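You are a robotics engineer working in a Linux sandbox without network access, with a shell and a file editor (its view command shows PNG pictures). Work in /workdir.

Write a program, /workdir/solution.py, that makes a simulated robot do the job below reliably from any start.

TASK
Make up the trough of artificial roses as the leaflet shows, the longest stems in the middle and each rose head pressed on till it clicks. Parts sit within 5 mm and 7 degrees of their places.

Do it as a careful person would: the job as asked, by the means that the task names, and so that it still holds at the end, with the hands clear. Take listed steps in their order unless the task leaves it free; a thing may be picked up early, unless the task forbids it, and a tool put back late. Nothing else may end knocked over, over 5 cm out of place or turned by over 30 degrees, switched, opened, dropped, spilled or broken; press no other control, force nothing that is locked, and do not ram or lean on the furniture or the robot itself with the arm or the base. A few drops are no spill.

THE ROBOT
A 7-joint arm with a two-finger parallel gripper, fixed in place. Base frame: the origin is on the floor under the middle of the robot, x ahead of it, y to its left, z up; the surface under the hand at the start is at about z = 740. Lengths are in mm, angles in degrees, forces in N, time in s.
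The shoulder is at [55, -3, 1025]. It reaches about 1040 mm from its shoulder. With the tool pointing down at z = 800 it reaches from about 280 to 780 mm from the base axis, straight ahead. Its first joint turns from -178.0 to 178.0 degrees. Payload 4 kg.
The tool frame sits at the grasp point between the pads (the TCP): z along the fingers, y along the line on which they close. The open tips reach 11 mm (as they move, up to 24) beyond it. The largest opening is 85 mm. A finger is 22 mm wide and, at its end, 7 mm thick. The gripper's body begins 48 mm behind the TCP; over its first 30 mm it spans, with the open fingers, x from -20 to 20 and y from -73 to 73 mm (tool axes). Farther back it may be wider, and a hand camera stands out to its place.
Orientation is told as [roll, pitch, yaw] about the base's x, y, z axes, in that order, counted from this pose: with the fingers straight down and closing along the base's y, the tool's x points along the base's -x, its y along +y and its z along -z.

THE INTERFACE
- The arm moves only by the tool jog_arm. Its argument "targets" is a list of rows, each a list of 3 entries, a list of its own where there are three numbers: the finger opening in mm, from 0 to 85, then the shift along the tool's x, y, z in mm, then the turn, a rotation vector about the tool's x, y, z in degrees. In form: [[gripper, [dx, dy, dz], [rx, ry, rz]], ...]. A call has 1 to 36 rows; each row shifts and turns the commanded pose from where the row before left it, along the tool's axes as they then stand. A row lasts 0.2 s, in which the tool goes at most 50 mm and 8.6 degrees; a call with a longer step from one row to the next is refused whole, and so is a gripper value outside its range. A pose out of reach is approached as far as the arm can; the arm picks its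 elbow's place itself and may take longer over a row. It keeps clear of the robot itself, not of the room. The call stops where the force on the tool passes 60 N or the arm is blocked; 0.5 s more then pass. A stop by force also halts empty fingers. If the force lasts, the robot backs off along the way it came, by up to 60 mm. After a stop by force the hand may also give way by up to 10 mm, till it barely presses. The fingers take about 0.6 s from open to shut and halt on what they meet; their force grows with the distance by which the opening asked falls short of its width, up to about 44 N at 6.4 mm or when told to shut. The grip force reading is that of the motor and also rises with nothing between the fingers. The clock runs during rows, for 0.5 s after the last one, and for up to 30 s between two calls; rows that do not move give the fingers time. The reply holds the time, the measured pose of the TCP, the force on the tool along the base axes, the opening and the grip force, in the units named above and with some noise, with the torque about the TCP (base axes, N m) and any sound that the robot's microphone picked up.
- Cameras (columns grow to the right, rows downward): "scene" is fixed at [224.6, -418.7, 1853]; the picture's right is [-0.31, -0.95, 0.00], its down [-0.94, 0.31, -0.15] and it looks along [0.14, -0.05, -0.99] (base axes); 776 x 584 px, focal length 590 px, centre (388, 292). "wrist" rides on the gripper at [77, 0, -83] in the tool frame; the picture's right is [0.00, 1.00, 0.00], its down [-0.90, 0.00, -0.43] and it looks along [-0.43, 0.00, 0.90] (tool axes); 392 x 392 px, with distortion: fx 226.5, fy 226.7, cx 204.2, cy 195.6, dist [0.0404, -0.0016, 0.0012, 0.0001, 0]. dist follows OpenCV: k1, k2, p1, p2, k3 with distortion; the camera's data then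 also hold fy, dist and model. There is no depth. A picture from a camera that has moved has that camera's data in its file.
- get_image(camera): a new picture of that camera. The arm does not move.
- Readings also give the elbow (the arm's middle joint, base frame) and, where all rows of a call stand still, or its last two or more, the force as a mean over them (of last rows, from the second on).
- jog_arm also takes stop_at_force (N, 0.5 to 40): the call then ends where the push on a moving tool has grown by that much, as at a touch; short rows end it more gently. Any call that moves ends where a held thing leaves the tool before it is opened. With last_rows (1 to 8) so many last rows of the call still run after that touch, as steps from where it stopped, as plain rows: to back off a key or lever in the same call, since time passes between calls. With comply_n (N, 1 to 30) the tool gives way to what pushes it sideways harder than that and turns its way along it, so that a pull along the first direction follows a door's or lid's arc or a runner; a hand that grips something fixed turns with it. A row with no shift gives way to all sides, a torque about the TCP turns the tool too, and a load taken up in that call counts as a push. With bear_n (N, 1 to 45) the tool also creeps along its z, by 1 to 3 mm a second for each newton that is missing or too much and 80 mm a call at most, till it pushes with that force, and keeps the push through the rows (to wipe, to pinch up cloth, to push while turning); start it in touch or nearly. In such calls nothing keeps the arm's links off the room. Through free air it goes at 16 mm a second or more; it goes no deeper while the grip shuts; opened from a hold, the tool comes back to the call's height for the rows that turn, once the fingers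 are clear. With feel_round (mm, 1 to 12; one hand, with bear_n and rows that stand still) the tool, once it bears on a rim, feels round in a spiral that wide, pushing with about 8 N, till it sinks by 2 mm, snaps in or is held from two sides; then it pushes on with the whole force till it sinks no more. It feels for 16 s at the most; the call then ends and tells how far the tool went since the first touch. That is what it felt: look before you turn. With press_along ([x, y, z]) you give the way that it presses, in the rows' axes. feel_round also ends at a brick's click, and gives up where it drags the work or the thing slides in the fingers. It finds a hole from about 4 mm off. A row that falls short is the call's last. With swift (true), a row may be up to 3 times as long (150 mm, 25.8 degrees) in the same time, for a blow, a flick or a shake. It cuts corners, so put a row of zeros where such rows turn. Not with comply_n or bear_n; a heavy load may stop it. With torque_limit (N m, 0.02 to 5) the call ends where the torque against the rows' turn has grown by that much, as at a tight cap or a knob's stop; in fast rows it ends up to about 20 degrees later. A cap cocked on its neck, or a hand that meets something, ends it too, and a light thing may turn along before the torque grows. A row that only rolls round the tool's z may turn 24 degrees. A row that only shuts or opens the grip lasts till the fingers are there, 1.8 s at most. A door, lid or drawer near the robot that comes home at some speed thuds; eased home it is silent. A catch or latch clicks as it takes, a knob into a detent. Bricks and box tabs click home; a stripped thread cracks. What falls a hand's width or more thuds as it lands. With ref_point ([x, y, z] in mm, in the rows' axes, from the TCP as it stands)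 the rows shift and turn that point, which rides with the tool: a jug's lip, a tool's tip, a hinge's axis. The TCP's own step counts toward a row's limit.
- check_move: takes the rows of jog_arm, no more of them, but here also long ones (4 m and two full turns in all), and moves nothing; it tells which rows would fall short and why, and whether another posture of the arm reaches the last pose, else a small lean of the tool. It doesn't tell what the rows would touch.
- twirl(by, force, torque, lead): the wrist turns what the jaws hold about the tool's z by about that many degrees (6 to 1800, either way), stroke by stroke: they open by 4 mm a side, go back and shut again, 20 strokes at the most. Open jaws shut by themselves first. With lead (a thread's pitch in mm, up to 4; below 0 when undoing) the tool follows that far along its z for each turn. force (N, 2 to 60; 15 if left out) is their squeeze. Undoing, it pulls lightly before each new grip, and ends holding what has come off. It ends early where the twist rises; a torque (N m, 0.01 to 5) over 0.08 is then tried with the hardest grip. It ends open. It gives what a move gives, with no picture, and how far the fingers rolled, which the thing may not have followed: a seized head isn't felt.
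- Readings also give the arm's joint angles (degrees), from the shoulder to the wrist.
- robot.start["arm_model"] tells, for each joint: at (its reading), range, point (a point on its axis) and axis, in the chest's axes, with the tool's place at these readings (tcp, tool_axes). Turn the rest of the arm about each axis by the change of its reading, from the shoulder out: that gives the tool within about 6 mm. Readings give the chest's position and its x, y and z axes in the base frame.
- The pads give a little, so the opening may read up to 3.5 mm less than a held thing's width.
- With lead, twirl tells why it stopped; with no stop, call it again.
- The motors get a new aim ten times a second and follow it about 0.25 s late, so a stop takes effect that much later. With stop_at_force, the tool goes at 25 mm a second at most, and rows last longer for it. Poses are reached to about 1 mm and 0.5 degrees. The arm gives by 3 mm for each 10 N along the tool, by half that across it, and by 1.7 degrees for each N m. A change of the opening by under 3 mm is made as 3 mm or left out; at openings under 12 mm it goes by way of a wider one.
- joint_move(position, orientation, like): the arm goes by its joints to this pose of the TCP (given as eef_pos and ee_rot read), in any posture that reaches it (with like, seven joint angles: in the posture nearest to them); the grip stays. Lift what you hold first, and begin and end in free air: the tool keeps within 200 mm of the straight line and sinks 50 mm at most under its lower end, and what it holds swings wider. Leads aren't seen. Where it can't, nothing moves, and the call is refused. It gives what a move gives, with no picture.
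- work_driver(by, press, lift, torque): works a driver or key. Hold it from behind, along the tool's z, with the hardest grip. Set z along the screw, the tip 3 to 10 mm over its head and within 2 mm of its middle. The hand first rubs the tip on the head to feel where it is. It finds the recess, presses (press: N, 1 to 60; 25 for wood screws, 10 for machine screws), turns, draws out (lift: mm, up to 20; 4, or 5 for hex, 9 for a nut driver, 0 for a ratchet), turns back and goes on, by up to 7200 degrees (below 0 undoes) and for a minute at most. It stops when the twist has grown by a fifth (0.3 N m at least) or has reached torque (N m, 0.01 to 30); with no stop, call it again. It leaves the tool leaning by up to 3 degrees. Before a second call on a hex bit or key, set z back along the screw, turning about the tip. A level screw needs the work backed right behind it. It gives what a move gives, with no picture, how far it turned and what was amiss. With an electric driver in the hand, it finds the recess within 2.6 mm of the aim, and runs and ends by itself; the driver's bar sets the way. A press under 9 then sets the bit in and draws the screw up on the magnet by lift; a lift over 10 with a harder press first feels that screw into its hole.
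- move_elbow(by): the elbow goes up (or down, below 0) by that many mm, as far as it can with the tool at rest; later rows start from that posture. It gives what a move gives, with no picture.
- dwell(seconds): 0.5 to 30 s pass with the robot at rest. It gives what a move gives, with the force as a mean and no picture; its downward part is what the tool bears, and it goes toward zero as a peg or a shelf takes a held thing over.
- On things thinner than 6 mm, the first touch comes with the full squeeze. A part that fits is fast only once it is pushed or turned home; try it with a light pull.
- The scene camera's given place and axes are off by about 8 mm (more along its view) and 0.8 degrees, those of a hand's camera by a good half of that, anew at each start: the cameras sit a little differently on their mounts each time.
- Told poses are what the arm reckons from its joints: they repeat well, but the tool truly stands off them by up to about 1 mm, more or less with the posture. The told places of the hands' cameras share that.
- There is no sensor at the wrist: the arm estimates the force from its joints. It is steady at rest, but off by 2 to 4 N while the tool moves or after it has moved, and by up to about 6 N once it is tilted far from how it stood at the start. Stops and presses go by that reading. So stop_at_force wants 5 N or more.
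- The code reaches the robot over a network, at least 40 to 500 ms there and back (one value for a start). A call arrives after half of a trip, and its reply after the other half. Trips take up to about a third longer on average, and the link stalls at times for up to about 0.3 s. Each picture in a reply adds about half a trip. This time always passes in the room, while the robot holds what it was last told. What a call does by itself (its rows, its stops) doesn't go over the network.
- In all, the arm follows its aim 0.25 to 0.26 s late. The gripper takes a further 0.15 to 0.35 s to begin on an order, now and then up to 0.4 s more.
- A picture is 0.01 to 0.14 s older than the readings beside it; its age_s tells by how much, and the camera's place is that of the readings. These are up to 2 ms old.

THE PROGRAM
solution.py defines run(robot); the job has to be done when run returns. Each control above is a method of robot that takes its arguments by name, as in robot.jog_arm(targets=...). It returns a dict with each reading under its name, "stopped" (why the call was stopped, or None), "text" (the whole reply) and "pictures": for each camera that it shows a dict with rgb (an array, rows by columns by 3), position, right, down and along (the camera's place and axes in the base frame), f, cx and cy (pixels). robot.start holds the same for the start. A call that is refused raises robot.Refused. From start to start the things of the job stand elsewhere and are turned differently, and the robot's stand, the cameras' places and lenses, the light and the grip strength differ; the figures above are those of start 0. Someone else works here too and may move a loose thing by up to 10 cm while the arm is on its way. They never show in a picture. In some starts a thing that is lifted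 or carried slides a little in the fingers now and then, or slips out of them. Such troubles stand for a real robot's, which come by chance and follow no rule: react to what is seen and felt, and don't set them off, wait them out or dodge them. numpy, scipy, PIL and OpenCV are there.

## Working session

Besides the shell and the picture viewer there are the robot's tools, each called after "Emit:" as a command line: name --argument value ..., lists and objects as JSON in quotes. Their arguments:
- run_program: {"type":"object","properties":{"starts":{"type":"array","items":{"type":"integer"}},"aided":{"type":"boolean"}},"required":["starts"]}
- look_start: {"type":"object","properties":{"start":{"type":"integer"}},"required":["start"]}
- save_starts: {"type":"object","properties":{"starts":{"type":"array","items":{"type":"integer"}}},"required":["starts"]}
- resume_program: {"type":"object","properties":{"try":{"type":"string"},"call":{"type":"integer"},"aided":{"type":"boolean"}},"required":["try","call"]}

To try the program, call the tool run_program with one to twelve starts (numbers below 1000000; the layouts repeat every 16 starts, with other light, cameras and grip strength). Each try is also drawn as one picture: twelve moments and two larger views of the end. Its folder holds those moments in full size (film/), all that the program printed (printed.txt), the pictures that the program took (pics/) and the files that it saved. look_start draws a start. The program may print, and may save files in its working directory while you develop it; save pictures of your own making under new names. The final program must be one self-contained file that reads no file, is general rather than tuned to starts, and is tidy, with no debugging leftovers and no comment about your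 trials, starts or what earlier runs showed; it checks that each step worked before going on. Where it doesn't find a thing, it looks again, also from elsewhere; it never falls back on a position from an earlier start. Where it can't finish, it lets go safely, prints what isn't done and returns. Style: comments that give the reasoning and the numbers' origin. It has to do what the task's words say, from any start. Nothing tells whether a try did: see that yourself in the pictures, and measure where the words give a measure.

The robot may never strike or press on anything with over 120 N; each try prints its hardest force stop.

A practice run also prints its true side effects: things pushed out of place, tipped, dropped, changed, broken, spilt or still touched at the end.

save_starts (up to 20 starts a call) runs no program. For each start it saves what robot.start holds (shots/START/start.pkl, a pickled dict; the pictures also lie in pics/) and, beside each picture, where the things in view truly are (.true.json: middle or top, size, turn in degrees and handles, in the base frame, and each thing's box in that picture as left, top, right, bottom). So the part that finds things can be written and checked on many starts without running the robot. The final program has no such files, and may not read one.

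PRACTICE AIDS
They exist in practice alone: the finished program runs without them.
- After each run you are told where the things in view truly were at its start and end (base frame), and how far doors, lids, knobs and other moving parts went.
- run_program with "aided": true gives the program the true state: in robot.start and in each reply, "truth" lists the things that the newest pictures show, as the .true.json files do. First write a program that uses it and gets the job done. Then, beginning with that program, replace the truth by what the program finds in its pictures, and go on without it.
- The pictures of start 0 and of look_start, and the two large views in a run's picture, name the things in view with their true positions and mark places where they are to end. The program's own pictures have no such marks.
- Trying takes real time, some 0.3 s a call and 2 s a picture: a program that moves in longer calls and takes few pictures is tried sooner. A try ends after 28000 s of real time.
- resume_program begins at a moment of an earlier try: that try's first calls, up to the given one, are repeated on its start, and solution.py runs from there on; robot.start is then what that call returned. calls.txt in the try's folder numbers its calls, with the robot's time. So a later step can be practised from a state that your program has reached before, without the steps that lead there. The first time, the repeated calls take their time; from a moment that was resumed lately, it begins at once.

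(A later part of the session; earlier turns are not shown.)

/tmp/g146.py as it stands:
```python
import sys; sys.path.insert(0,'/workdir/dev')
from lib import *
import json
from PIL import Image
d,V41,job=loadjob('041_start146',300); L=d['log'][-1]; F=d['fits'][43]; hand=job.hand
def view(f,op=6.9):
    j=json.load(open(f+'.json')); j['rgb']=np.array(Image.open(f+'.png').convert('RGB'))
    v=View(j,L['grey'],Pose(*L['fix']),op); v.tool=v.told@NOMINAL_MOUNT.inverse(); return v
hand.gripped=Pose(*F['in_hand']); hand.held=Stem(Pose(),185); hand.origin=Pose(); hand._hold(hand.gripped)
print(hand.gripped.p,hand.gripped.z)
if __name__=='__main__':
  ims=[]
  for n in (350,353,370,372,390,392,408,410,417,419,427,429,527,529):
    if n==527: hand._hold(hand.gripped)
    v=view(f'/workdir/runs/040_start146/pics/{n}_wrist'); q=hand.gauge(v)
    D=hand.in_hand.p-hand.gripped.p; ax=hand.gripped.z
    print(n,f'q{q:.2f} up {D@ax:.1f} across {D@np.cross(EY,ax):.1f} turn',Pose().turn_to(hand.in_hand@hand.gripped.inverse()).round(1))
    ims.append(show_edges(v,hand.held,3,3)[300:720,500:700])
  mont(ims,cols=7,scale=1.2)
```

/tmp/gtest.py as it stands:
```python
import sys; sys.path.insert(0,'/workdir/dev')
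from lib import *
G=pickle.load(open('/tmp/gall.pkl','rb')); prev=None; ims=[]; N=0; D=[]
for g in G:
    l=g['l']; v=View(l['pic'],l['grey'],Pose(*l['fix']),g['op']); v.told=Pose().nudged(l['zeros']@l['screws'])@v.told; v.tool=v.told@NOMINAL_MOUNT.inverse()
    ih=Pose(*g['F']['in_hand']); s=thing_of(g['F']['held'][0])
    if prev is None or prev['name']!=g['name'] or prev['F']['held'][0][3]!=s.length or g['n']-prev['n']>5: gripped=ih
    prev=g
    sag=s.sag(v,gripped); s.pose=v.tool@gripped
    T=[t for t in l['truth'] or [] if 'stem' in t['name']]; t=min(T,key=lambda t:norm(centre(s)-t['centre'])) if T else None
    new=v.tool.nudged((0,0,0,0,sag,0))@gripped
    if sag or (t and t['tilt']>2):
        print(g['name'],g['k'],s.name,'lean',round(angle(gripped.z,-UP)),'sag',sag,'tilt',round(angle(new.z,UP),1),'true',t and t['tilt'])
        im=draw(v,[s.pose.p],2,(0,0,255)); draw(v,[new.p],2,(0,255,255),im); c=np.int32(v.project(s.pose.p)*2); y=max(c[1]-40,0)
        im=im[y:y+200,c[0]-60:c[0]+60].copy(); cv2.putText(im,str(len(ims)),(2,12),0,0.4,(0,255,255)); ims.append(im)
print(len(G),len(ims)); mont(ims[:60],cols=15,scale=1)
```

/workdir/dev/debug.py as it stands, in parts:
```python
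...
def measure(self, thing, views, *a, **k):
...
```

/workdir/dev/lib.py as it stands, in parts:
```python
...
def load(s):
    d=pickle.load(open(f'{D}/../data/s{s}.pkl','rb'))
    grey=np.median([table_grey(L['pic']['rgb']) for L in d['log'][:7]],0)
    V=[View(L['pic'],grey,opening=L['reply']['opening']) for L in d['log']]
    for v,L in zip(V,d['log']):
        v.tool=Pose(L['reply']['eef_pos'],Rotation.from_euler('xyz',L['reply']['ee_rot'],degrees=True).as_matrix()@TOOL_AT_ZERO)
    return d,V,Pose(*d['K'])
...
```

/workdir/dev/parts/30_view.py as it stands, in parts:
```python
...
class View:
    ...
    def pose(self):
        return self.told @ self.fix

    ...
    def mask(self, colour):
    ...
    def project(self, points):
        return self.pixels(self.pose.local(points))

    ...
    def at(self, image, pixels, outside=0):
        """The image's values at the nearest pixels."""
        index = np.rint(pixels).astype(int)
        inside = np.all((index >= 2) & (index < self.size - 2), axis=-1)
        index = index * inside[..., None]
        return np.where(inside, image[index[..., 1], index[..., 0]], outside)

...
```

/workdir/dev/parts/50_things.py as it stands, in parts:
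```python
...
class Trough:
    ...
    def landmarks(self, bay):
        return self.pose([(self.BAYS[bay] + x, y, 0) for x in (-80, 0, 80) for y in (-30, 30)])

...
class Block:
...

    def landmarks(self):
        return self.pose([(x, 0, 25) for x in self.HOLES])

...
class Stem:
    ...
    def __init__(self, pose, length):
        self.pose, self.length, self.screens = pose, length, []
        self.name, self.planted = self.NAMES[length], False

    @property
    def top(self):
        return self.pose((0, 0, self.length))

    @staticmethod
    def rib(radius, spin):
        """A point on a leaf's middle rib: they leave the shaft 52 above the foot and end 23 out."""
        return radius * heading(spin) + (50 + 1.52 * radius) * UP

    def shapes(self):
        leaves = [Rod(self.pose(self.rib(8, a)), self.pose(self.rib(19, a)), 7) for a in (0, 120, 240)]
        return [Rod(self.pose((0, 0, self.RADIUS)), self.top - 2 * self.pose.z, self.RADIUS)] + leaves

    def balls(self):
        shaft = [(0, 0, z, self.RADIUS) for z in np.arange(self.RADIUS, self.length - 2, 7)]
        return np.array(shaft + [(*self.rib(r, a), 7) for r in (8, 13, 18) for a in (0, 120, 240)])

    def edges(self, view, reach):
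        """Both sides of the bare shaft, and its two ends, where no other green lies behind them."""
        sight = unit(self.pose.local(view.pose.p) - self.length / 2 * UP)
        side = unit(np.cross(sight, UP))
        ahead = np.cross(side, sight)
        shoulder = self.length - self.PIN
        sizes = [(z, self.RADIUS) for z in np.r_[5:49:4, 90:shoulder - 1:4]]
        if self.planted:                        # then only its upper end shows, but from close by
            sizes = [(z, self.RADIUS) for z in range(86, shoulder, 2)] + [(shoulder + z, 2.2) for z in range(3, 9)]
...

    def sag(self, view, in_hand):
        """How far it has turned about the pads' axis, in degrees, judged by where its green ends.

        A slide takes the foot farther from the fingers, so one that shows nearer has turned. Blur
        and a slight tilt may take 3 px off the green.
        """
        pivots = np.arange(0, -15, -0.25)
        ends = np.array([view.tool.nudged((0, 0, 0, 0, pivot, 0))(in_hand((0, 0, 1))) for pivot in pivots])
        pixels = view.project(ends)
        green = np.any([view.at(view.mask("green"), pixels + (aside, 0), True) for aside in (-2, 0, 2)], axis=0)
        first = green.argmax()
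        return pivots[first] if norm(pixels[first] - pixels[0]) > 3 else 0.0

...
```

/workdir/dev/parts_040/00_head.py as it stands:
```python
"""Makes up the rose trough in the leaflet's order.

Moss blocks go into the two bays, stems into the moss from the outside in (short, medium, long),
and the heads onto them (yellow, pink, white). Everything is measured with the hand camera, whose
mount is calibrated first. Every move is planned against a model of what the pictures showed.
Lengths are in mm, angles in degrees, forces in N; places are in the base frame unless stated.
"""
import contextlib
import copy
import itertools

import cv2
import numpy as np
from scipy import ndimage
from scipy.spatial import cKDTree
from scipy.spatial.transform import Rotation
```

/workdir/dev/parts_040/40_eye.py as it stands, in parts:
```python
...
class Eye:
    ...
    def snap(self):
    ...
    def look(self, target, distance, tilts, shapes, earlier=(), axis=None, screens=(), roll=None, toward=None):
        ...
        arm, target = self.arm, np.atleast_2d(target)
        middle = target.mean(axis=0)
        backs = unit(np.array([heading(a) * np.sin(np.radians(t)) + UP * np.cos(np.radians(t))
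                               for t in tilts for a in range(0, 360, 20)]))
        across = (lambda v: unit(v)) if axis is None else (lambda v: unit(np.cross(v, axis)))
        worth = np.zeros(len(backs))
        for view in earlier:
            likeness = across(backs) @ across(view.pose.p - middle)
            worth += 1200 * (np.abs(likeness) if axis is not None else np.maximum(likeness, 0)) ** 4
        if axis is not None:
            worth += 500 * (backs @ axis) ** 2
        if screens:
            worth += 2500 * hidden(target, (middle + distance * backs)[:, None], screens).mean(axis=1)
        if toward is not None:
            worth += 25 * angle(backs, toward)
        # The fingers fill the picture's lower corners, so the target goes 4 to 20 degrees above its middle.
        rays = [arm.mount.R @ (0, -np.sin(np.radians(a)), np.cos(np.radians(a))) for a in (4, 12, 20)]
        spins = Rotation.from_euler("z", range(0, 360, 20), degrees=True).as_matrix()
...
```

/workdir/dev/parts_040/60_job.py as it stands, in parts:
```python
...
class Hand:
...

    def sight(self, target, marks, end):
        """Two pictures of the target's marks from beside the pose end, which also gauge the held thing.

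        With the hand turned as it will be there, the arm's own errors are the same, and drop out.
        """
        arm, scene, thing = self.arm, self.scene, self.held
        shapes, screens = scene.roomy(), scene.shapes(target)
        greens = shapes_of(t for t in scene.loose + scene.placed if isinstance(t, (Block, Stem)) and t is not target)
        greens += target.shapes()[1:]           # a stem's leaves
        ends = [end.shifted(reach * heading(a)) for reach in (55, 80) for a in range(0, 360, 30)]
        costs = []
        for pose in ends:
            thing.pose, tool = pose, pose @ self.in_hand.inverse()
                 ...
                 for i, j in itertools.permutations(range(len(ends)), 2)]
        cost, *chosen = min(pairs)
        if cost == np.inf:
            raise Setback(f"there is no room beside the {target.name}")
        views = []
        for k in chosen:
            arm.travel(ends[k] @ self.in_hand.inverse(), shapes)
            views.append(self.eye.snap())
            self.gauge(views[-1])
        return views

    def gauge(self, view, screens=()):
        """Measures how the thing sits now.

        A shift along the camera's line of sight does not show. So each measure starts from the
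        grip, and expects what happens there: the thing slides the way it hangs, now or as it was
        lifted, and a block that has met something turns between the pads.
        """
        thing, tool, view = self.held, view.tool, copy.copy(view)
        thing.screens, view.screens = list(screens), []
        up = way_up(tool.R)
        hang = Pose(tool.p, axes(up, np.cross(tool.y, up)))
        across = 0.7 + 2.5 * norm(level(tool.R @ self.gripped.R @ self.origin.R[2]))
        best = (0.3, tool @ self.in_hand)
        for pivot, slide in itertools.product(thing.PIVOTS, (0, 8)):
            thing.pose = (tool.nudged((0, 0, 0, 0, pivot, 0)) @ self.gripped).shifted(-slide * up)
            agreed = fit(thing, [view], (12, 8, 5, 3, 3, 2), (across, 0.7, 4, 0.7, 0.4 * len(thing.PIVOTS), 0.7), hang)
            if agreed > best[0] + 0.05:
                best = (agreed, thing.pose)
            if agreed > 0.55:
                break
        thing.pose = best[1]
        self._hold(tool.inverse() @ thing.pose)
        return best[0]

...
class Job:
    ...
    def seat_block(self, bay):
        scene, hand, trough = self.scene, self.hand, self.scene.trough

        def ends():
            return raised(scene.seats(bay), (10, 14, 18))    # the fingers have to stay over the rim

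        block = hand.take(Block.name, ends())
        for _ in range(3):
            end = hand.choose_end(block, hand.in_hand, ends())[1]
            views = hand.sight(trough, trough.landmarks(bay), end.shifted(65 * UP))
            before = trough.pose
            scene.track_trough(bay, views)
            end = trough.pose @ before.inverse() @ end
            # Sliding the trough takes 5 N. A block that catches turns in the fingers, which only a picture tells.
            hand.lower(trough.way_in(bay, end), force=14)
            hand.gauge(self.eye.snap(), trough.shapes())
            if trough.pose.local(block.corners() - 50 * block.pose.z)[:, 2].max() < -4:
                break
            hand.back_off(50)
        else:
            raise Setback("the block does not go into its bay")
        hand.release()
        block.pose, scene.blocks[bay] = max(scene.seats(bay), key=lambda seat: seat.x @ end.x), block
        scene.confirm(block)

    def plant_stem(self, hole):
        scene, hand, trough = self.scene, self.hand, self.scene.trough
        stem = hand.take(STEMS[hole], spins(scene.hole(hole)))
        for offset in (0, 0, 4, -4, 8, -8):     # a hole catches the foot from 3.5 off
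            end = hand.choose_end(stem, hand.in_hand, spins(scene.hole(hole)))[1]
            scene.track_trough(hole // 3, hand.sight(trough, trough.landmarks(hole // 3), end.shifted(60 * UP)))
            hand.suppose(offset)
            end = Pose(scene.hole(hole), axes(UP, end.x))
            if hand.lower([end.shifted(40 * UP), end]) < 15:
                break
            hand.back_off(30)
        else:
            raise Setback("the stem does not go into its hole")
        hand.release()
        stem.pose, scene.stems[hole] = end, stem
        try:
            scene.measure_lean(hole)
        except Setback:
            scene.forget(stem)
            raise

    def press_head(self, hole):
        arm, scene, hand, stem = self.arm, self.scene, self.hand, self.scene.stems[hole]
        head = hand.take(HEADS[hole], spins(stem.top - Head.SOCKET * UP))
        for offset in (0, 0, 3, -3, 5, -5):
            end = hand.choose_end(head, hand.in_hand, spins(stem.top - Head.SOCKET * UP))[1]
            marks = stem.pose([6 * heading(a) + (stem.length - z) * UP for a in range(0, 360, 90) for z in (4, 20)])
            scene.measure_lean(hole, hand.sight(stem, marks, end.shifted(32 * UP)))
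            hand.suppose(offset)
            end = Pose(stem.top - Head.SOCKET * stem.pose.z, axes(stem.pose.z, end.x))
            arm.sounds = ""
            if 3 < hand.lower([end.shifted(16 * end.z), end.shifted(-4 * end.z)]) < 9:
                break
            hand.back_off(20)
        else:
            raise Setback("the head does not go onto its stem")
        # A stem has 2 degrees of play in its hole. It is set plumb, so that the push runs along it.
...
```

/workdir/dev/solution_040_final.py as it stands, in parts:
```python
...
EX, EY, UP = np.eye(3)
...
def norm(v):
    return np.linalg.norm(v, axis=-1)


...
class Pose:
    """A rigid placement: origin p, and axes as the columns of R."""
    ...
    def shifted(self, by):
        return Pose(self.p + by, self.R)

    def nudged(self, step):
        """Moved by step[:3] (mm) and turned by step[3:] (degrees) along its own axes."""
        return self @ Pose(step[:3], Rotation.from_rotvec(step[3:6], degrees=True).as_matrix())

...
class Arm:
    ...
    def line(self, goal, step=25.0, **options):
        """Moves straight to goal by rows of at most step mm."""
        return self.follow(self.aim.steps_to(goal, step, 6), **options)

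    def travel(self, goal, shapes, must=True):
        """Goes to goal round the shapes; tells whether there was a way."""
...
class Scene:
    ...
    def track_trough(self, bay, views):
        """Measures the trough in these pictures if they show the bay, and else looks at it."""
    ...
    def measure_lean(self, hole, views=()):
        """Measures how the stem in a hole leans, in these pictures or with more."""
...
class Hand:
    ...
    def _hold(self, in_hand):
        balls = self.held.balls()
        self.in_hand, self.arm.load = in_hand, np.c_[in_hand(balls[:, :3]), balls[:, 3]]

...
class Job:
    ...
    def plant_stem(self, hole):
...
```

```bash
cd /workdir && python3 - <<'E'
def sub(p,old,new):
    s=open(p).read(); assert s.count(old)==1,(p,old); open(p,'w').write(s.replace(old,new))
p='dev/parts/50_things.py'; s=open(p).read()
a=s.index('    def sag('); b=s.index('    def landmarks(self):\n        return self.pose([(0, 0, z) for z in (40, 100')
s=s[:a]+'''    @staticmethod
    def sag(view, in_hand):
        """How far a held stem has turned between the pads, in degrees, judged by where its green ends.

        A slide takes the foot up the picture, away from the fingers, so one that shows lower has
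        turned. The green reaches 1.5 px beyond the foot's middle, give or take 3.
        """
        pivots = np.arange(0, -15, -0.25)
        feet = view.project(np.array([view.tool.nudged((0, 0, 0, 0, pivot, 0))(in_hand.p) for pivot in pivots]))
        green = [view.at(view.mask("green"), feet + (aside, -1.5), True) for aside in (-2, 0, 2)]
        first = np.any(green, axis=0).argmax()
        return pivots[first] if norm(feet[first] - feet[0]) > 3.5 else 0.0

'''+s[b:]
open(p,'w').write(s)
p='dev/parts/60_job.py'
sub(p,'''    def sight(self, target, marks, end):
        """Two pictures of the target's marks from beside the pose end, which also gauge the held thing.

        With the hand turned as it will be there, the arm's own errors are the same, and drop out.
        """''','''    def sight(self, target, marks, end, measure):
        """Takes two pictures of the target's marks from beside the pose end, and gives them to the function measure.

        They also gauge the held thing. With the hand turned as it will be at the end, the arm's own
        errors are the same, and drop out.
        """''')
sub(p,'''            self.gauge(views[-1])
        return views
''','''            self.gauge(views[-1])
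        measure(views)
        if self.eye.last is not views[-1]:      # it took more pictures, and the thing may have slid on that detour
            arm.travel(views[-1].tool, shapes)
            self.gauge(self.eye.snap())
''')
sub(p,'''        thing.screens, view.screens = list(screens), []
''','''        thing.screens, view.screens = list(screens), []
        if isinstance(thing, Stem):
            self.gripped = Pose().nudged((0, 0, 0, 0, thing.sag(view, self.gripped), 0)) @ self.gripped
''')
sub(p,'''        lifted, and a block that has met something turns between the pads.''','''        lifted, and it may turn between the pads: a stem by its weight, a block where it meets something.''')
sub(p,'''            views = hand.sight(trough, trough.landmarks(bay), end.shifted(65 * UP))
            before = trough.pose
            scene.track_trough(bay, views)
''','''            before = trough.pose
            hand.sight(trough, trough.landmarks(bay), end.shifted(65 * UP), partial(scene.track_trough, bay))
''')
sub(p,'''        scene, hand, trough = self.scene, self.hand, self.scene.trough
        stem = hand.take''','''        scene, hand, trough, bay = self.scene, self.hand, self.scene.trough, hole // 3
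        stem = hand.take''')
sub(p,'''            scene.track_trough(hole // 3, hand.sight(trough, trough.landmarks(hole // 3), end.shifted(60 * UP)))
''','''            hand.sight(trough, trough.landmarks(bay), end.shifted(60 * UP), partial(scene.track_trough, bay))
''')
sub(p,'''            scene.measure_lean(hole, hand.sight(stem, marks, end.shifted(32 * UP)))
''','''            hand.sight(stem, marks, end.shifted(32 * UP), partial(scene.measure_lean, hole))
''')
sub('dev/parts/00_head.py','import itertools\n','import itertools\nfrom functools import partial\n')
sub('dev/parts/40_eye.py','''            worth += 1200 * (np.abs(likeness) if axis is not None else np.maximum(likeness, 0)) ** 4
''','''            likeness = np.abs(likeness) if axis is not None else np.maximum(likeness, 0)
            worth += 1200 * (likeness ** 4 + (likeness > 0.995))    # the same picture again tells nothing
''')
E
grep -n "\.sight(\|self.gripped\|\.gripped" dev/parts/*.py dev/debug.py; python3 /tmp/g146.py; python3 /tmp/gtest.py | awk '$(NF-4)!="0.0"' 
```

```text
dev/parts/60_job.py:25:        self.origin = self.gripped = None       # its pose and its in_hand as the fingers closed
dev/parts/60_job.py:154:        self.held, self.origin, self.gripped = thing, thing.pose, grip.inverse()
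dev/parts/60_job.py:156:        self._hold(self.gripped)
dev/parts/60_job.py:216:            self.gripped = Pose().nudged((0, 0, 0, 0, thing.sag(view, self.gripped), 0)) @ self.gripped
dev/parts/60_job.py:219:        across = 0.7 + 2.5 * norm(level(tool.R @ self.gripped.R @ self.origin.R[2]))
dev/parts/60_job.py:222:            thing.pose = (tool.nudged((0, 0, 0, 0, pivot, 0)) @ self.gripped).shifted(-slide * up)
dev/parts/60_job.py:330:            hand.sight(trough, trough.landmarks(bay), end.shifted(65 * UP), partial(scene.track_trough, bay))
dev/parts/60_job.py:349:            hand.sight(trough, trough.landmarks(bay), end.shifted(60 * UP), partial(scene.track_trough, bay))
dev/parts/60_job.py:371:            hand.sight(stem, marks, end.shifted(32 * UP), partial(scene.measure_lean, hole))
[ 44.25805671   0.         165.1733163 ] [-0.25881905 -0.         -0.96592583]
350 q0.91 up 0.9 across 0.3 turn [-0.1 -0.1  0. ]
353 q1.00 up 2.1 across 0.0 turn [ 0.  0. -0.]
370 q1.00 up -0.3 across 0.2 turn [-0.  -0.1  0. ]
372 q1.00 up 1.4 across -0.4 turn [ 0.   0.1 -0. ]
390 q1.00 up -3.4 across 0.5 turn [ 0.1 -0.2 -0. ]
392 q1.00 up -1.4 across -0.2 turn [ 0.1  0.  -0. ]
408 q0.87 up -0.2 across -0.1 turn [-0.  0.  0.]
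410 q1.00 up -3.7 across -0.8 turn [-0. -0.  0.]
417 q0.86 up 1.3 across 0.7 turn [ 0.1 -0.1 -0. ]
419 q1.00 up -3.9 across -0.8 turn [ 0. -0. -0.]
427 q0.86 up 1.8 across 0.9 turn [ 0.1 -0.1 -0. ]
429 q0.86 up 1.7 across 0.9 turn [ 0.1 -0.1 -0. ]
527 q1.00 up -0.0 across -0.1 turn [ 0.4  0.  -0. ]
529 q1.00 up 2.8 across 0.5 turn [ 0.4  0.  -0. ]
031_start112 23 short stem lean 15 sag -2.0 tilt 2.3 true 2
031_start112 24 short stem lean 15 sag -2.5 tilt 2.5 true 2
031_start112 26 short stem lean 15 sag -2.0 tilt 1.9 true 2
031_start112 27 short stem lean 15 sag -2.5 tilt 3.0 true 3
031_start116 51 long stem lean 70 sag -1.5 tilt 1.4 true 0
031_start116 52 long stem lean 70 sag -1.5 tilt 1.5 true 0
032_start120 23 short stem lean 15 sag -2.5 tilt 2.3 true 4
032_start120 24 short stem lean 15 sag -2.5 tilt 2.7 true 4
032_start120 26 short stem lean 15 sag -2.5 tilt 2.5 true 4
032_start120 27 short stem lean 15 sag -2.5 tilt 2.6 true 4
032_start120 53 long stem lean 70 sag -1.25 tilt 1.3 true 1
032_start124 45 medium stem lean 45 sag -1.25 tilt 1.2 true 2
032_start124 46 medium stem lean 45 sag -1.25 tilt 1.3 true 2
032_start124 61 long stem lean 70 sag -1.5 tilt 1.4 true 0
032_start124 62 long stem lean 70 sag -1.5 tilt 1.6 true 1
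033_start107 47 long stem lean 70 sag -2.5 tilt 2.3 true 0
033_start107 48 long stem lean 70 sag -2.5 tilt 2.3 true 0
034_start130 39 medium stem lean 15 sag -2.25 tilt 2.1 true 3
034_start130 40 medium stem lean 15 sag -2.25 tilt 2.3 true 3
034_start130 42 medium stem lean 15 sag -2.25 tilt 2.1 true 2
034_start130 43 medium stem lean 15 sag -2.0 tilt 2.1 true 2
037_start133 30 medium stem lean 58 sag -1.25 tilt 1.2 true 0awk: cmd. line:1: (FILENAME=- FNR=43) fatal: attempt to access field -2
```

```bash
cd /workdir && python3 - <<'E'
def sub(p,old,new):
    s=open(p).read(); assert s.count(old)==1,(p,old); open(p,'w').write(s.replace(old,new))
p='dev/parts/50_things.py'
sub(p,'''    def sag(view, in_hand):''','''    def sag(view, in_hand, slack):''')
sub(p,'''        turned. The green reaches 1.5 px beyond the foot's middle, give or take 3.
''','''        turned, if it is by more than slack px. Blur takes the green 1.5 px beyond the foot's middle.
''')
sub(p,'''norm(feet[first] - feet[0]) > 3.5 else''','''norm(feet[first] - feet[0]) > slack else''')
p='dev/parts/60_job.py'
sub(p,'''        if isinstance(thing, Stem):
            self.gripped = Pose().nudged((0, 0, 0, 0, thing.sag(view, self.gripped), 0)) @ self.gripped
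''','''        if isinstance(thing, Stem):             # a rack gives its height; one taken lying may sit 6 mm off
            sag = thing.sag(view, self.gripped, 3.5 if self.origin.z[2] > 0.9 else 8)
            self.gripped = Pose().nudged((0, 0, 0, 0, sag, 0)) @ self.gripped
''')
sub(p,'''        self.origin = self.gripped = None       # its pose and its in_hand as the fingers closed''','''        self.origin = None                      # its pose as the fingers closed
        self.gripped = None                     # its in_hand then, and as it has sagged since''')
E
sed -i 's/sag=s.sag(v,gripped);/sag=s.sag(v,gripped,3.5 if angle(gripped.z,-UP)<31 else 8);/' /tmp/gtest.py; python3 /tmp/gtest.py | grep -v "sag 0.0"; dev/build.sh; awk 'length>120' dev/parts/*.py; grep -n "def gauge\|def lean\|def lower" dev/debug.py; ls dev/*.txt dev/trial.py 2>/dev/null
```

```text
031_start112 23 short stem lean 15 sag -2.0 tilt 2.3 true 2
031_start112 24 short stem lean 15 sag -2.5 tilt 2.5 true 2
031_start112 26 short stem lean 15 sag -2.0 tilt 1.9 true 2
031_start112 27 short stem lean 15 sag -2.5 tilt 3.0 true 3
032_start120 23 short stem lean 15 sag -2.5 tilt 2.3 true 4
032_start120 24 short stem lean 15 sag -2.5 tilt 2.7 true 4
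032_start120 26 short stem lean 15 sag -2.5 tilt 2.5 true 4
032_start120 27 short stem lean 15 sag -2.5 tilt 2.6 true 4
034_start130 39 medium stem lean 15 sag -2.25 tilt 2.1 true 3
034_start130 40 medium stem lean 15 sag -2.25 tilt 2.3 true 3
034_start130 42 medium stem lean 15 sag -2.25 tilt 2.1 true 2
034_start130 43 medium stem lean 15 sag -2.0 tilt 2.1 true 2
507 32
2620 solution.py
62:def gauge(self, view, *a):
71:def lower(self, end, *a, **k):
92:def lean(self, hole, views=()):
dev/resume.txt
```

```bash
cd /workdir && echo "041_start146 300" > dev/resume.txt && cat > dev/trial.py <<'E'
hand, scene = job.hand, job.scene
job.arm.opening = 0.0
stem = min((s for s in scene.loose if s.name == 'long stem'), key=lambda s: norm(s.pose.p[:2] - (660, -208)))
F = pickle.load(open('/workdir/runs/041_start146/log.pkl', 'rb'))['fits'][43]
def take(name, ends):
    scene.loose.remove(stem)
    hand.held, hand.origin, hand.gripped = stem, stem.pose, Pose(*F['in_hand'])
    hand._hold(hand.gripped)
    return stem
hand.take = take
job.eye.snap()
job.arm.line(job.arm.aim.shifted(20 * UP))
job.plant_stem(2)
E
```

```text
(no output)
```

Emit:
resume_program --try "040_start146" --call 361 --aided true

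```text
start 146: the program ran to its end; ended at 551 s after 19 calls; force stops 0; side effects: none; picture: runs/046_start146/film.png
truly, at the start (base frame, mm): moss block middle [472.0, -214.0, 774.0], turned 24.0 degrees; moss block middle [683.0, -510.0, 765.0], turned -119.0 degrees; short stem middle [600.0, -42.0, 815.0], turned -135.0 degrees; medium stem middle [656.0, -96.0, 831.0], turned -135.0 degrees; long stem middle [660.0, -208.0, 845.0], turned -135.0 degrees; long stem middle [603.0, -149.0, 846.0], turned -135.0 degrees; medium stem middle [713.0, -153.0, 831.0], turned -135.0 degrees; short stem middle [547.0, -95.0, 815.0], turned -135.0 degrees; yellow rose head middle [290.0, -460.0, 787.0], turned -135.0 degrees; pink rose head middle [293.0, -569.0, 787.0], turned -135.0 degrees; white rose head middle [233.0, -403.0, 787.0], turned -135.0 degrees; white rose head middle [237.0, -513.0, 787.0], turned -135.0 degrees; pink rose head middle [180.0, -456.0, 787.0], turned -135.0 degrees; yellow rose head middle [346.0, -516.0, 787.0], turned -135.0 degrees; flower trough middle [521.0, -380.0, 772.0], turned -135.0 degrees; flower kit board middle [484.0, -343.0, 758.0], turned -135.0 degrees
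truly, at the end (base frame, mm): moss block middle [574.0, -325.0, 782.0], turned -135.0 degrees; moss block middle [465.0, -435.0, 782.0], turned -135.0 degrees; short stem middle [426.0, -475.0, 835.0], turned 153.0 degrees; medium stem middle [462.0, -432.0, 850.0], turned 40.0 degrees; long stem middle [537.0, -358.0, 866.0], turned 45.0 degrees; long stem middle [603.0, -149.0, 846.0], turned -135.0 degrees; medium stem middle [573.0, -329.0, 850.0], turned 174.0 degrees; short stem middle [611.0, -292.0, 835.0], turned -170.0 degrees; yellow rose head middle [290.0, -460.0, 787.0], turned -135.0 degrees; pink rose head middle [293.0, -569.0, 787.0], turned -135.0 degrees; white rose head middle [233.0, -403.0, 787.0], turned -135.0 degrees; white rose head middle [237.0, -513.0, 787.0], turned -135.0 degrees; pink rose head middle [180.0, -456.0, 787.0], turned -135.0 degrees; yellow rose head middle [346.0, -516.0, 787.0], turned -135.0 degrees; flower kit board middle [484.0, -343.0, 758.0], turned -135.0 degrees; flower trough middle [521.0, -380.0, 772.0], turned -135.0 degrees
pics 6 calls 319 cpu 4 wall 32 clock 550.7
```

```bash
cd /workdir && cat runs/046_start146/notes.txt; rm dev/trial.py
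```

```text
[302|p0] ===== plant_stem 2 clock 528.6
[304|p1] gauge 0 long stem err[ 3.1 -1.8 15.9] t8.8/11 q1.00 tip moved [-28.4  -0.4  -4.2] [ 0.1 -8.7 -0. ]
[306|p2] gauge 1 long stem err[ 2.7 -2.5  6.9] t0.4/2 q0.87 tip moved [2.5 0.3 8.7] [-0.1 -0.   0. ]
[306|p2] measure 2 [1, 2] trough err[-0.1  1.1 -0.3] t0.0/0 q0.89 moved 0.4
[310|p3] jog_arm stopped in row 15: the force on the tool changed by as much as was asked; the commanded pose now lies on the row's line, as far along as the tool got [-0.  0.  2.] [539.3, -361.0, 950.7] 6.9 []
[310|p3] lower left 7.5 force [-0.4  0.3  2.5]
[319|p5] measure 3 [4, 5] trough err[-0.2  1.2 -0.1] t0.0/0 q0.71 moved 0.3
[319|p5] lean 2 [] +2 long stem err[ 3.5 -2.  -0.6] t1.7/2 off [3.8 1.8] []
```

```bash
cd /workdir && ls dev dev/parts && cat dev/build.sh && wc -l dev/parts/*.py && diff -ru dev/parts_040 dev/parts
```

```text
dev:
ba.py
ba2.py
base0.py
bend.py
build.sh
ctest.py
debug.py
ed.py
extent.py
f.sh
gtest.py
htest.py
lean.py
lib.py
ltest.py
mont.py
moves.py
n.sh
offs.py
parts
parts_031
parts_036
parts_040
parts_before_wrap
resume.txt
rtest.py
slides.py
solution_040_final.py
solution_before_wrap.py
stest.py
tab.py
tr.py
tr2.py
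trial_drop.py
trial_right.py
trial_work.py
ttest.py
utest.py
wob.py

dev/parts:
00_head.py
10_geom.py
20_arm.py
30_view.py
40_eye.py
50_things.py
55_scene.py
60_job.py
#!/bin/bash
cd /workdir; cat dev/parts/*.py > solution.py
[ "$1" = final ] || cat dev/debug.py >> solution.py
python3 -m py_compile solution.py && wc -l solution.py
    18 dev/parts/00_head.py
   163 dev/parts/10_geom.py
   313 dev/parts/20_arm.py
   311 dev/parts/30_view.py
   184 dev/parts/40_eye.py
   635 dev/parts/50_things.py
   361 dev/parts/55_scene.py
   454 dev/parts/60_job.py
  2439 total
diff -ru dev/parts_040/00_head.py dev/parts/00_head.py
--- dev/parts_040/00_head.py	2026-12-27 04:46:15.780347809 +0000
+++ dev/parts/00_head.py	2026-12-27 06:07:07.161190964 +0000
@@ -8,6 +8,7 @@
 import contextlib
 import copy
 import itertools
+from functools import partial
 
 import cv2
 import numpy as np
diff -ru dev/parts_040/30_view.py dev/parts/30_view.py
--- dev/parts_040/30_view.py	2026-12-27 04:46:15.780539839 +0000
+++ dev/parts/30_view.py	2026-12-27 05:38:37.652661229 +0000
@@ -271,9 +271,13 @@
                          for view, at, (low, high) in zip(self.views, pixels, self.maps)])
 
     def presence(self, points, least=2):
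-        """1 where enough pictures agree on something, -1 where any shows empty space, else 0."""
+        """1 where enough pictures agree on something, else -1 where any shows empty space, else 0.
+
+        From afar a shaft is 2 px wide and may blur away, so two more pictures outvote one that misses it.
+        """
         verdicts = self.verdicts(points)
-        return np.where((verdicts < 0).any(axis=0), -1, np.int8(np.sum(verdicts > 0, axis=0) >= least))
+        seen, missed = np.sum(verdicts > 0, axis=0), np.sum(verdicts < 0, axis=0)
+        return np.where(seen >= least + 2 * missed, 1, -np.int8(missed > 0))
 
     def support(self, points):
         """From -1 to 1: how well the points keep within that colour's exact outlines."""
diff -ru dev/parts_040/40_eye.py dev/parts/40_eye.py
--- dev/parts_040/40_eye.py	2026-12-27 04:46:15.780576439 +0000
+++ dev/parts/40_eye.py	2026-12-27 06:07:07.161583264 +0000
@@ -53,7 +53,8 @@
         worth = np.zeros(len(backs))
         for view in earlier:
             likeness = across(backs) @ across(view.pose.p - middle)
-            worth += 1200 * (np.abs(likeness) if axis is not None else np.maximum(likeness, 0)) ** 4
+            likeness = np.abs(likeness) if axis is not None else np.maximum(likeness, 0)
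+            worth += 1200 * (likeness ** 4 + (likeness > 0.995))    # the same picture again tells nothing
         if axis is not None:
             worth += 500 * (backs @ axis) ** 2
         if screens:
diff -ru dev/parts_040/50_things.py dev/parts/50_things.py
--- dev/parts_040/50_things.py	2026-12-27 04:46:15.780650609 +0000
+++ dev/parts/50_things.py	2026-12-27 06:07:36.104185816 +0000
@@ -343,6 +343,19 @@
             best[0].pose.p[2] = hole_floor(line.p)
         return best
 
+    @staticmethod
+    def sag(view, in_hand, slack):
+        """How far a held stem has turned between the pads, in degrees, judged by where its green ends.
+
+        A slide takes the foot up the picture, away from the fingers, so one that shows lower has
+        turned, if it is by more than slack px. Blur takes the green 1.5 px beyond the foot's middle.
+        """
+        pivots = np.arange(0, -15, -0.25)
+        feet = view.project(np.array([view.tool.nudged((0, 0, 0, 0, pivot, 0))(in_hand.p) for pivot in pivots]))
+        green = [view.at(view.mask("green"), feet + (aside, -1.5), True) for aside in (-2, 0, 2)]
+        first = np.any(green, axis=0).argmax()
+        return pivots[first] if norm(feet[first] - feet[0]) > slack else 0.0
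+
     def landmarks(self):
         return self.pose([(0, 0, z) for z in (40, 100, self.length - 5)])
 
diff -ru dev/parts_040/60_job.py dev/parts/60_job.py
--- dev/parts_040/60_job.py	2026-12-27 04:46:15.780594809 +0000
+++ dev/parts/60_job.py	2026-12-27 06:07:36.107761658 +0000
@@ -22,7 +22,8 @@
         self.arm, self.eye, self.scene = arm, eye, scene
         self.held = None
         self.in_hand = None                     # the held thing's pose in the tool frame
-        self.origin = self.gripped = None       # its pose and its in_hand as the fingers closed
+        self.origin = None                      # its pose as the fingers closed
+        self.gripped = None                     # its in_hand then, and as it has sagged since
 
     def _rate(self, tools, shapes, opening, width):
         """Costs of tool poses at which the fingers work between opening and width; inf if ruled out."""
@@ -166,10 +167,11 @@
         balls = self.held.balls()
         self.in_hand, self.arm.load = in_hand, np.c_[in_hand(balls[:, :3]), balls[:, 3]]
 
-    def sight(self, target, marks, end):
-        """Two pictures of the target's marks from beside the pose end, which also gauge the held thing.
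+    def sight(self, target, marks, end, measure):
+        """Takes two pictures of the target's marks from beside the pose end, and gives them to the function measure.
 
-        With the hand turned as it will be there, the arm's own errors are the same, and drop out.
+        They also gauge the held thing. With the hand turned as it will be at the end, the arm's own
+        errors are the same, and drop out.
         """
         arm, scene, thing = self.arm, self.scene, self.held
         shapes, screens = scene.roomy(), scene.shapes(target)
@@ -197,17 +199,23 @@
             arm.travel(ends[k] @ self.in_hand.inverse(), shapes)
             views.append(self.eye.snap())
             self.gauge(views[-1])
-        return views
+        measure(views)
+        if self.eye.last is not views[-1]:      # it took more pictures, and the thing may have slid on that detour
+            arm.travel(views[-1].tool, shapes)
+            self.gauge(self.eye.snap())
 
     def gauge(self, view, screens=()):
         """Measures how the thing sits now.
 
         A shift along the camera's line of sight does not show. So each measure starts from the
         grip, and expects what happens there: the thing slides the way it hangs, now or as it was
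-        lifted, and a block that has met something turns between the pads.
+        lifted, and it may turn between the pads: a stem by its weight, a block where it meets something.
         """
         thing, tool, view = self.held, view.tool, copy.copy(view)
         thing.screens, view.screens = list(screens), []
+        if isinstance(thing, Stem):             # a rack gives its height; one taken lying may sit 6 mm off
+            sag = thing.sag(view, self.gripped, 3.5 if self.origin.z[2] > 0.9 else 8)
+            self.gripped = Pose().nudged((0, 0, 0, 0, sag, 0)) @ self.gripped
         up = way_up(tool.R)
         hang = Pose(tool.p, axes(up, np.cross(tool.y, up)))
         across = 0.7 + 2.5 * norm(level(tool.R @ self.gripped.R @ self.origin.R[2]))
@@ -320,9 +328,8 @@
         block = hand.take(Block.name, ends())
         for _ in range(3):
             end = hand.choose_end(block, hand.in_hand, ends())[1]
-            views = hand.sight(trough, trough.landmarks(bay), end.shifted(65 * UP))
             before = trough.pose
-            scene.track_trough(bay, views)
+            hand.sight(trough, trough.landmarks(bay), end.shifted(65 * UP), partial(scene.track_trough, bay))
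             end = trough.pose @ before.inverse() @ end
             # Sliding the trough takes 5 N. A block that catches turns in the fingers, which only a picture tells.
             hand.lower(trough.way_in(bay, end), force=14)
@@ -337,11 +344,11 @@
         scene.confirm(block)
 
     def plant_stem(self, hole):
-        scene, hand, trough = self.scene, self.hand, self.scene.trough
+        scene, hand, trough, bay = self.scene, self.hand, self.scene.trough, hole // 3
         stem = hand.take(STEMS[hole], spins(scene.hole(hole)))
         for offset in (0, 0, 4, -4, 8, -8):     # a hole catches the foot from 3.5 off
             end = hand.choose_end(stem, hand.in_hand, spins(scene.hole(hole)))[1]
-            scene.track_trough(hole // 3, hand.sight(trough, trough.landmarks(hole // 3), end.shifted(60 * UP)))
+            hand.sight(trough, trough.landmarks(bay), end.shifted(60 * UP), partial(scene.track_trough, bay))
             hand.suppose(offset)
             end = Pose(scene.hole(hole), axes(UP, end.x))
             if hand.lower([end.shifted(40 * UP), end]) < 15:
@@ -363,7 +370,7 @@
         for offset in (0, 0, 3, -3, 5, -5):
             end = hand.choose_end(head, hand.in_hand, spins(stem.top - Head.SOCKET * UP))[1]
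             marks = stem.pose([6 * heading(a) + (stem.length - z) * UP for a in range(0, 360, 90) for z in (4, 20)])
-            scene.measure_lean(hole, hand.sight(stem, marks, end.shifted(32 * UP)))
+            hand.sight(stem, marks, end.shifted(32 * UP), partial(scene.measure_lean, hole))
             hand.suppose(offset)
             end = Pose(stem.top - Head.SOCKET * stem.pose.z, axes(stem.pose.z, end.x))
             arm.sounds = ""
```

```bash
cd /workdir && dev/build.sh final && cp solution.py dev/solution_047_final.py && cp -r dev/parts dev/parts_047 && grep -n "debug\|open(\|pickle\|truth\|imwrite" solution.py; tail -40 solution.py
```

```text
2439 solution.py
144:        """Exact up to 120, which is all that matters; beyond, it tells no more than the truth."""
            self.plumb -= {hole - 1, hole + 1}                  # they may get a jolt in turn
            self.hand.right(head, plumb)
        else:
            raise Setback(f"the {head.name} stands {astray:.1f} mm out of plumb")

    def steps(self):
        """What is left to do, in the leaflet's order: the steps, their places and what they are about."""
        scene, holes = self.scene, (0, 5, 1, 4, 2, 3)
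        return ([(self.seat_block, bay, Block.name) for bay in (0, 1) if bay not in scene.blocks]
                + [(self.plant_stem, hole, STEMS[hole]) for hole in holes if hole not in scene.stems]
                + [(self.press_head, hole, HEADS[hole]) for hole in holes if hole not in scene.heads]
                + [(self.set_plumb, hole, f"the check of rose {hole + 1}")
                   for hole in range(6) if hole not in self.plumb])

    def work(self):
        """Gives up after six setbacks in a row that no further part in its place has made good."""
        scene, setbacks, fewest = self.scene, 0, len(self.steps())
        while self.steps() and setbacks < 6:
            try:
                if not scene.known:
                    scene.survey()
                step, place, _ = self.steps()[0]
                step(place)
                if len(self.steps()) < fewest:
                    setbacks, fewest = 0, len(self.steps())
                if not self.steps():
                    scene.review()
            except Setback as setback:
                print(f"Setback: {setback}.")
                setbacks, scene.known = setbacks + 1, False
                self.hand.put_back()
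        if not scene.known:
            with contextlib.suppress(Setback):
                scene.withdraw()
        left = [name for _, _, name in self.steps()]
        print(f"Not done: {', '.join(left)}." if left else "The trough is made up.")


def run(robot):
    Job(robot).work()
```

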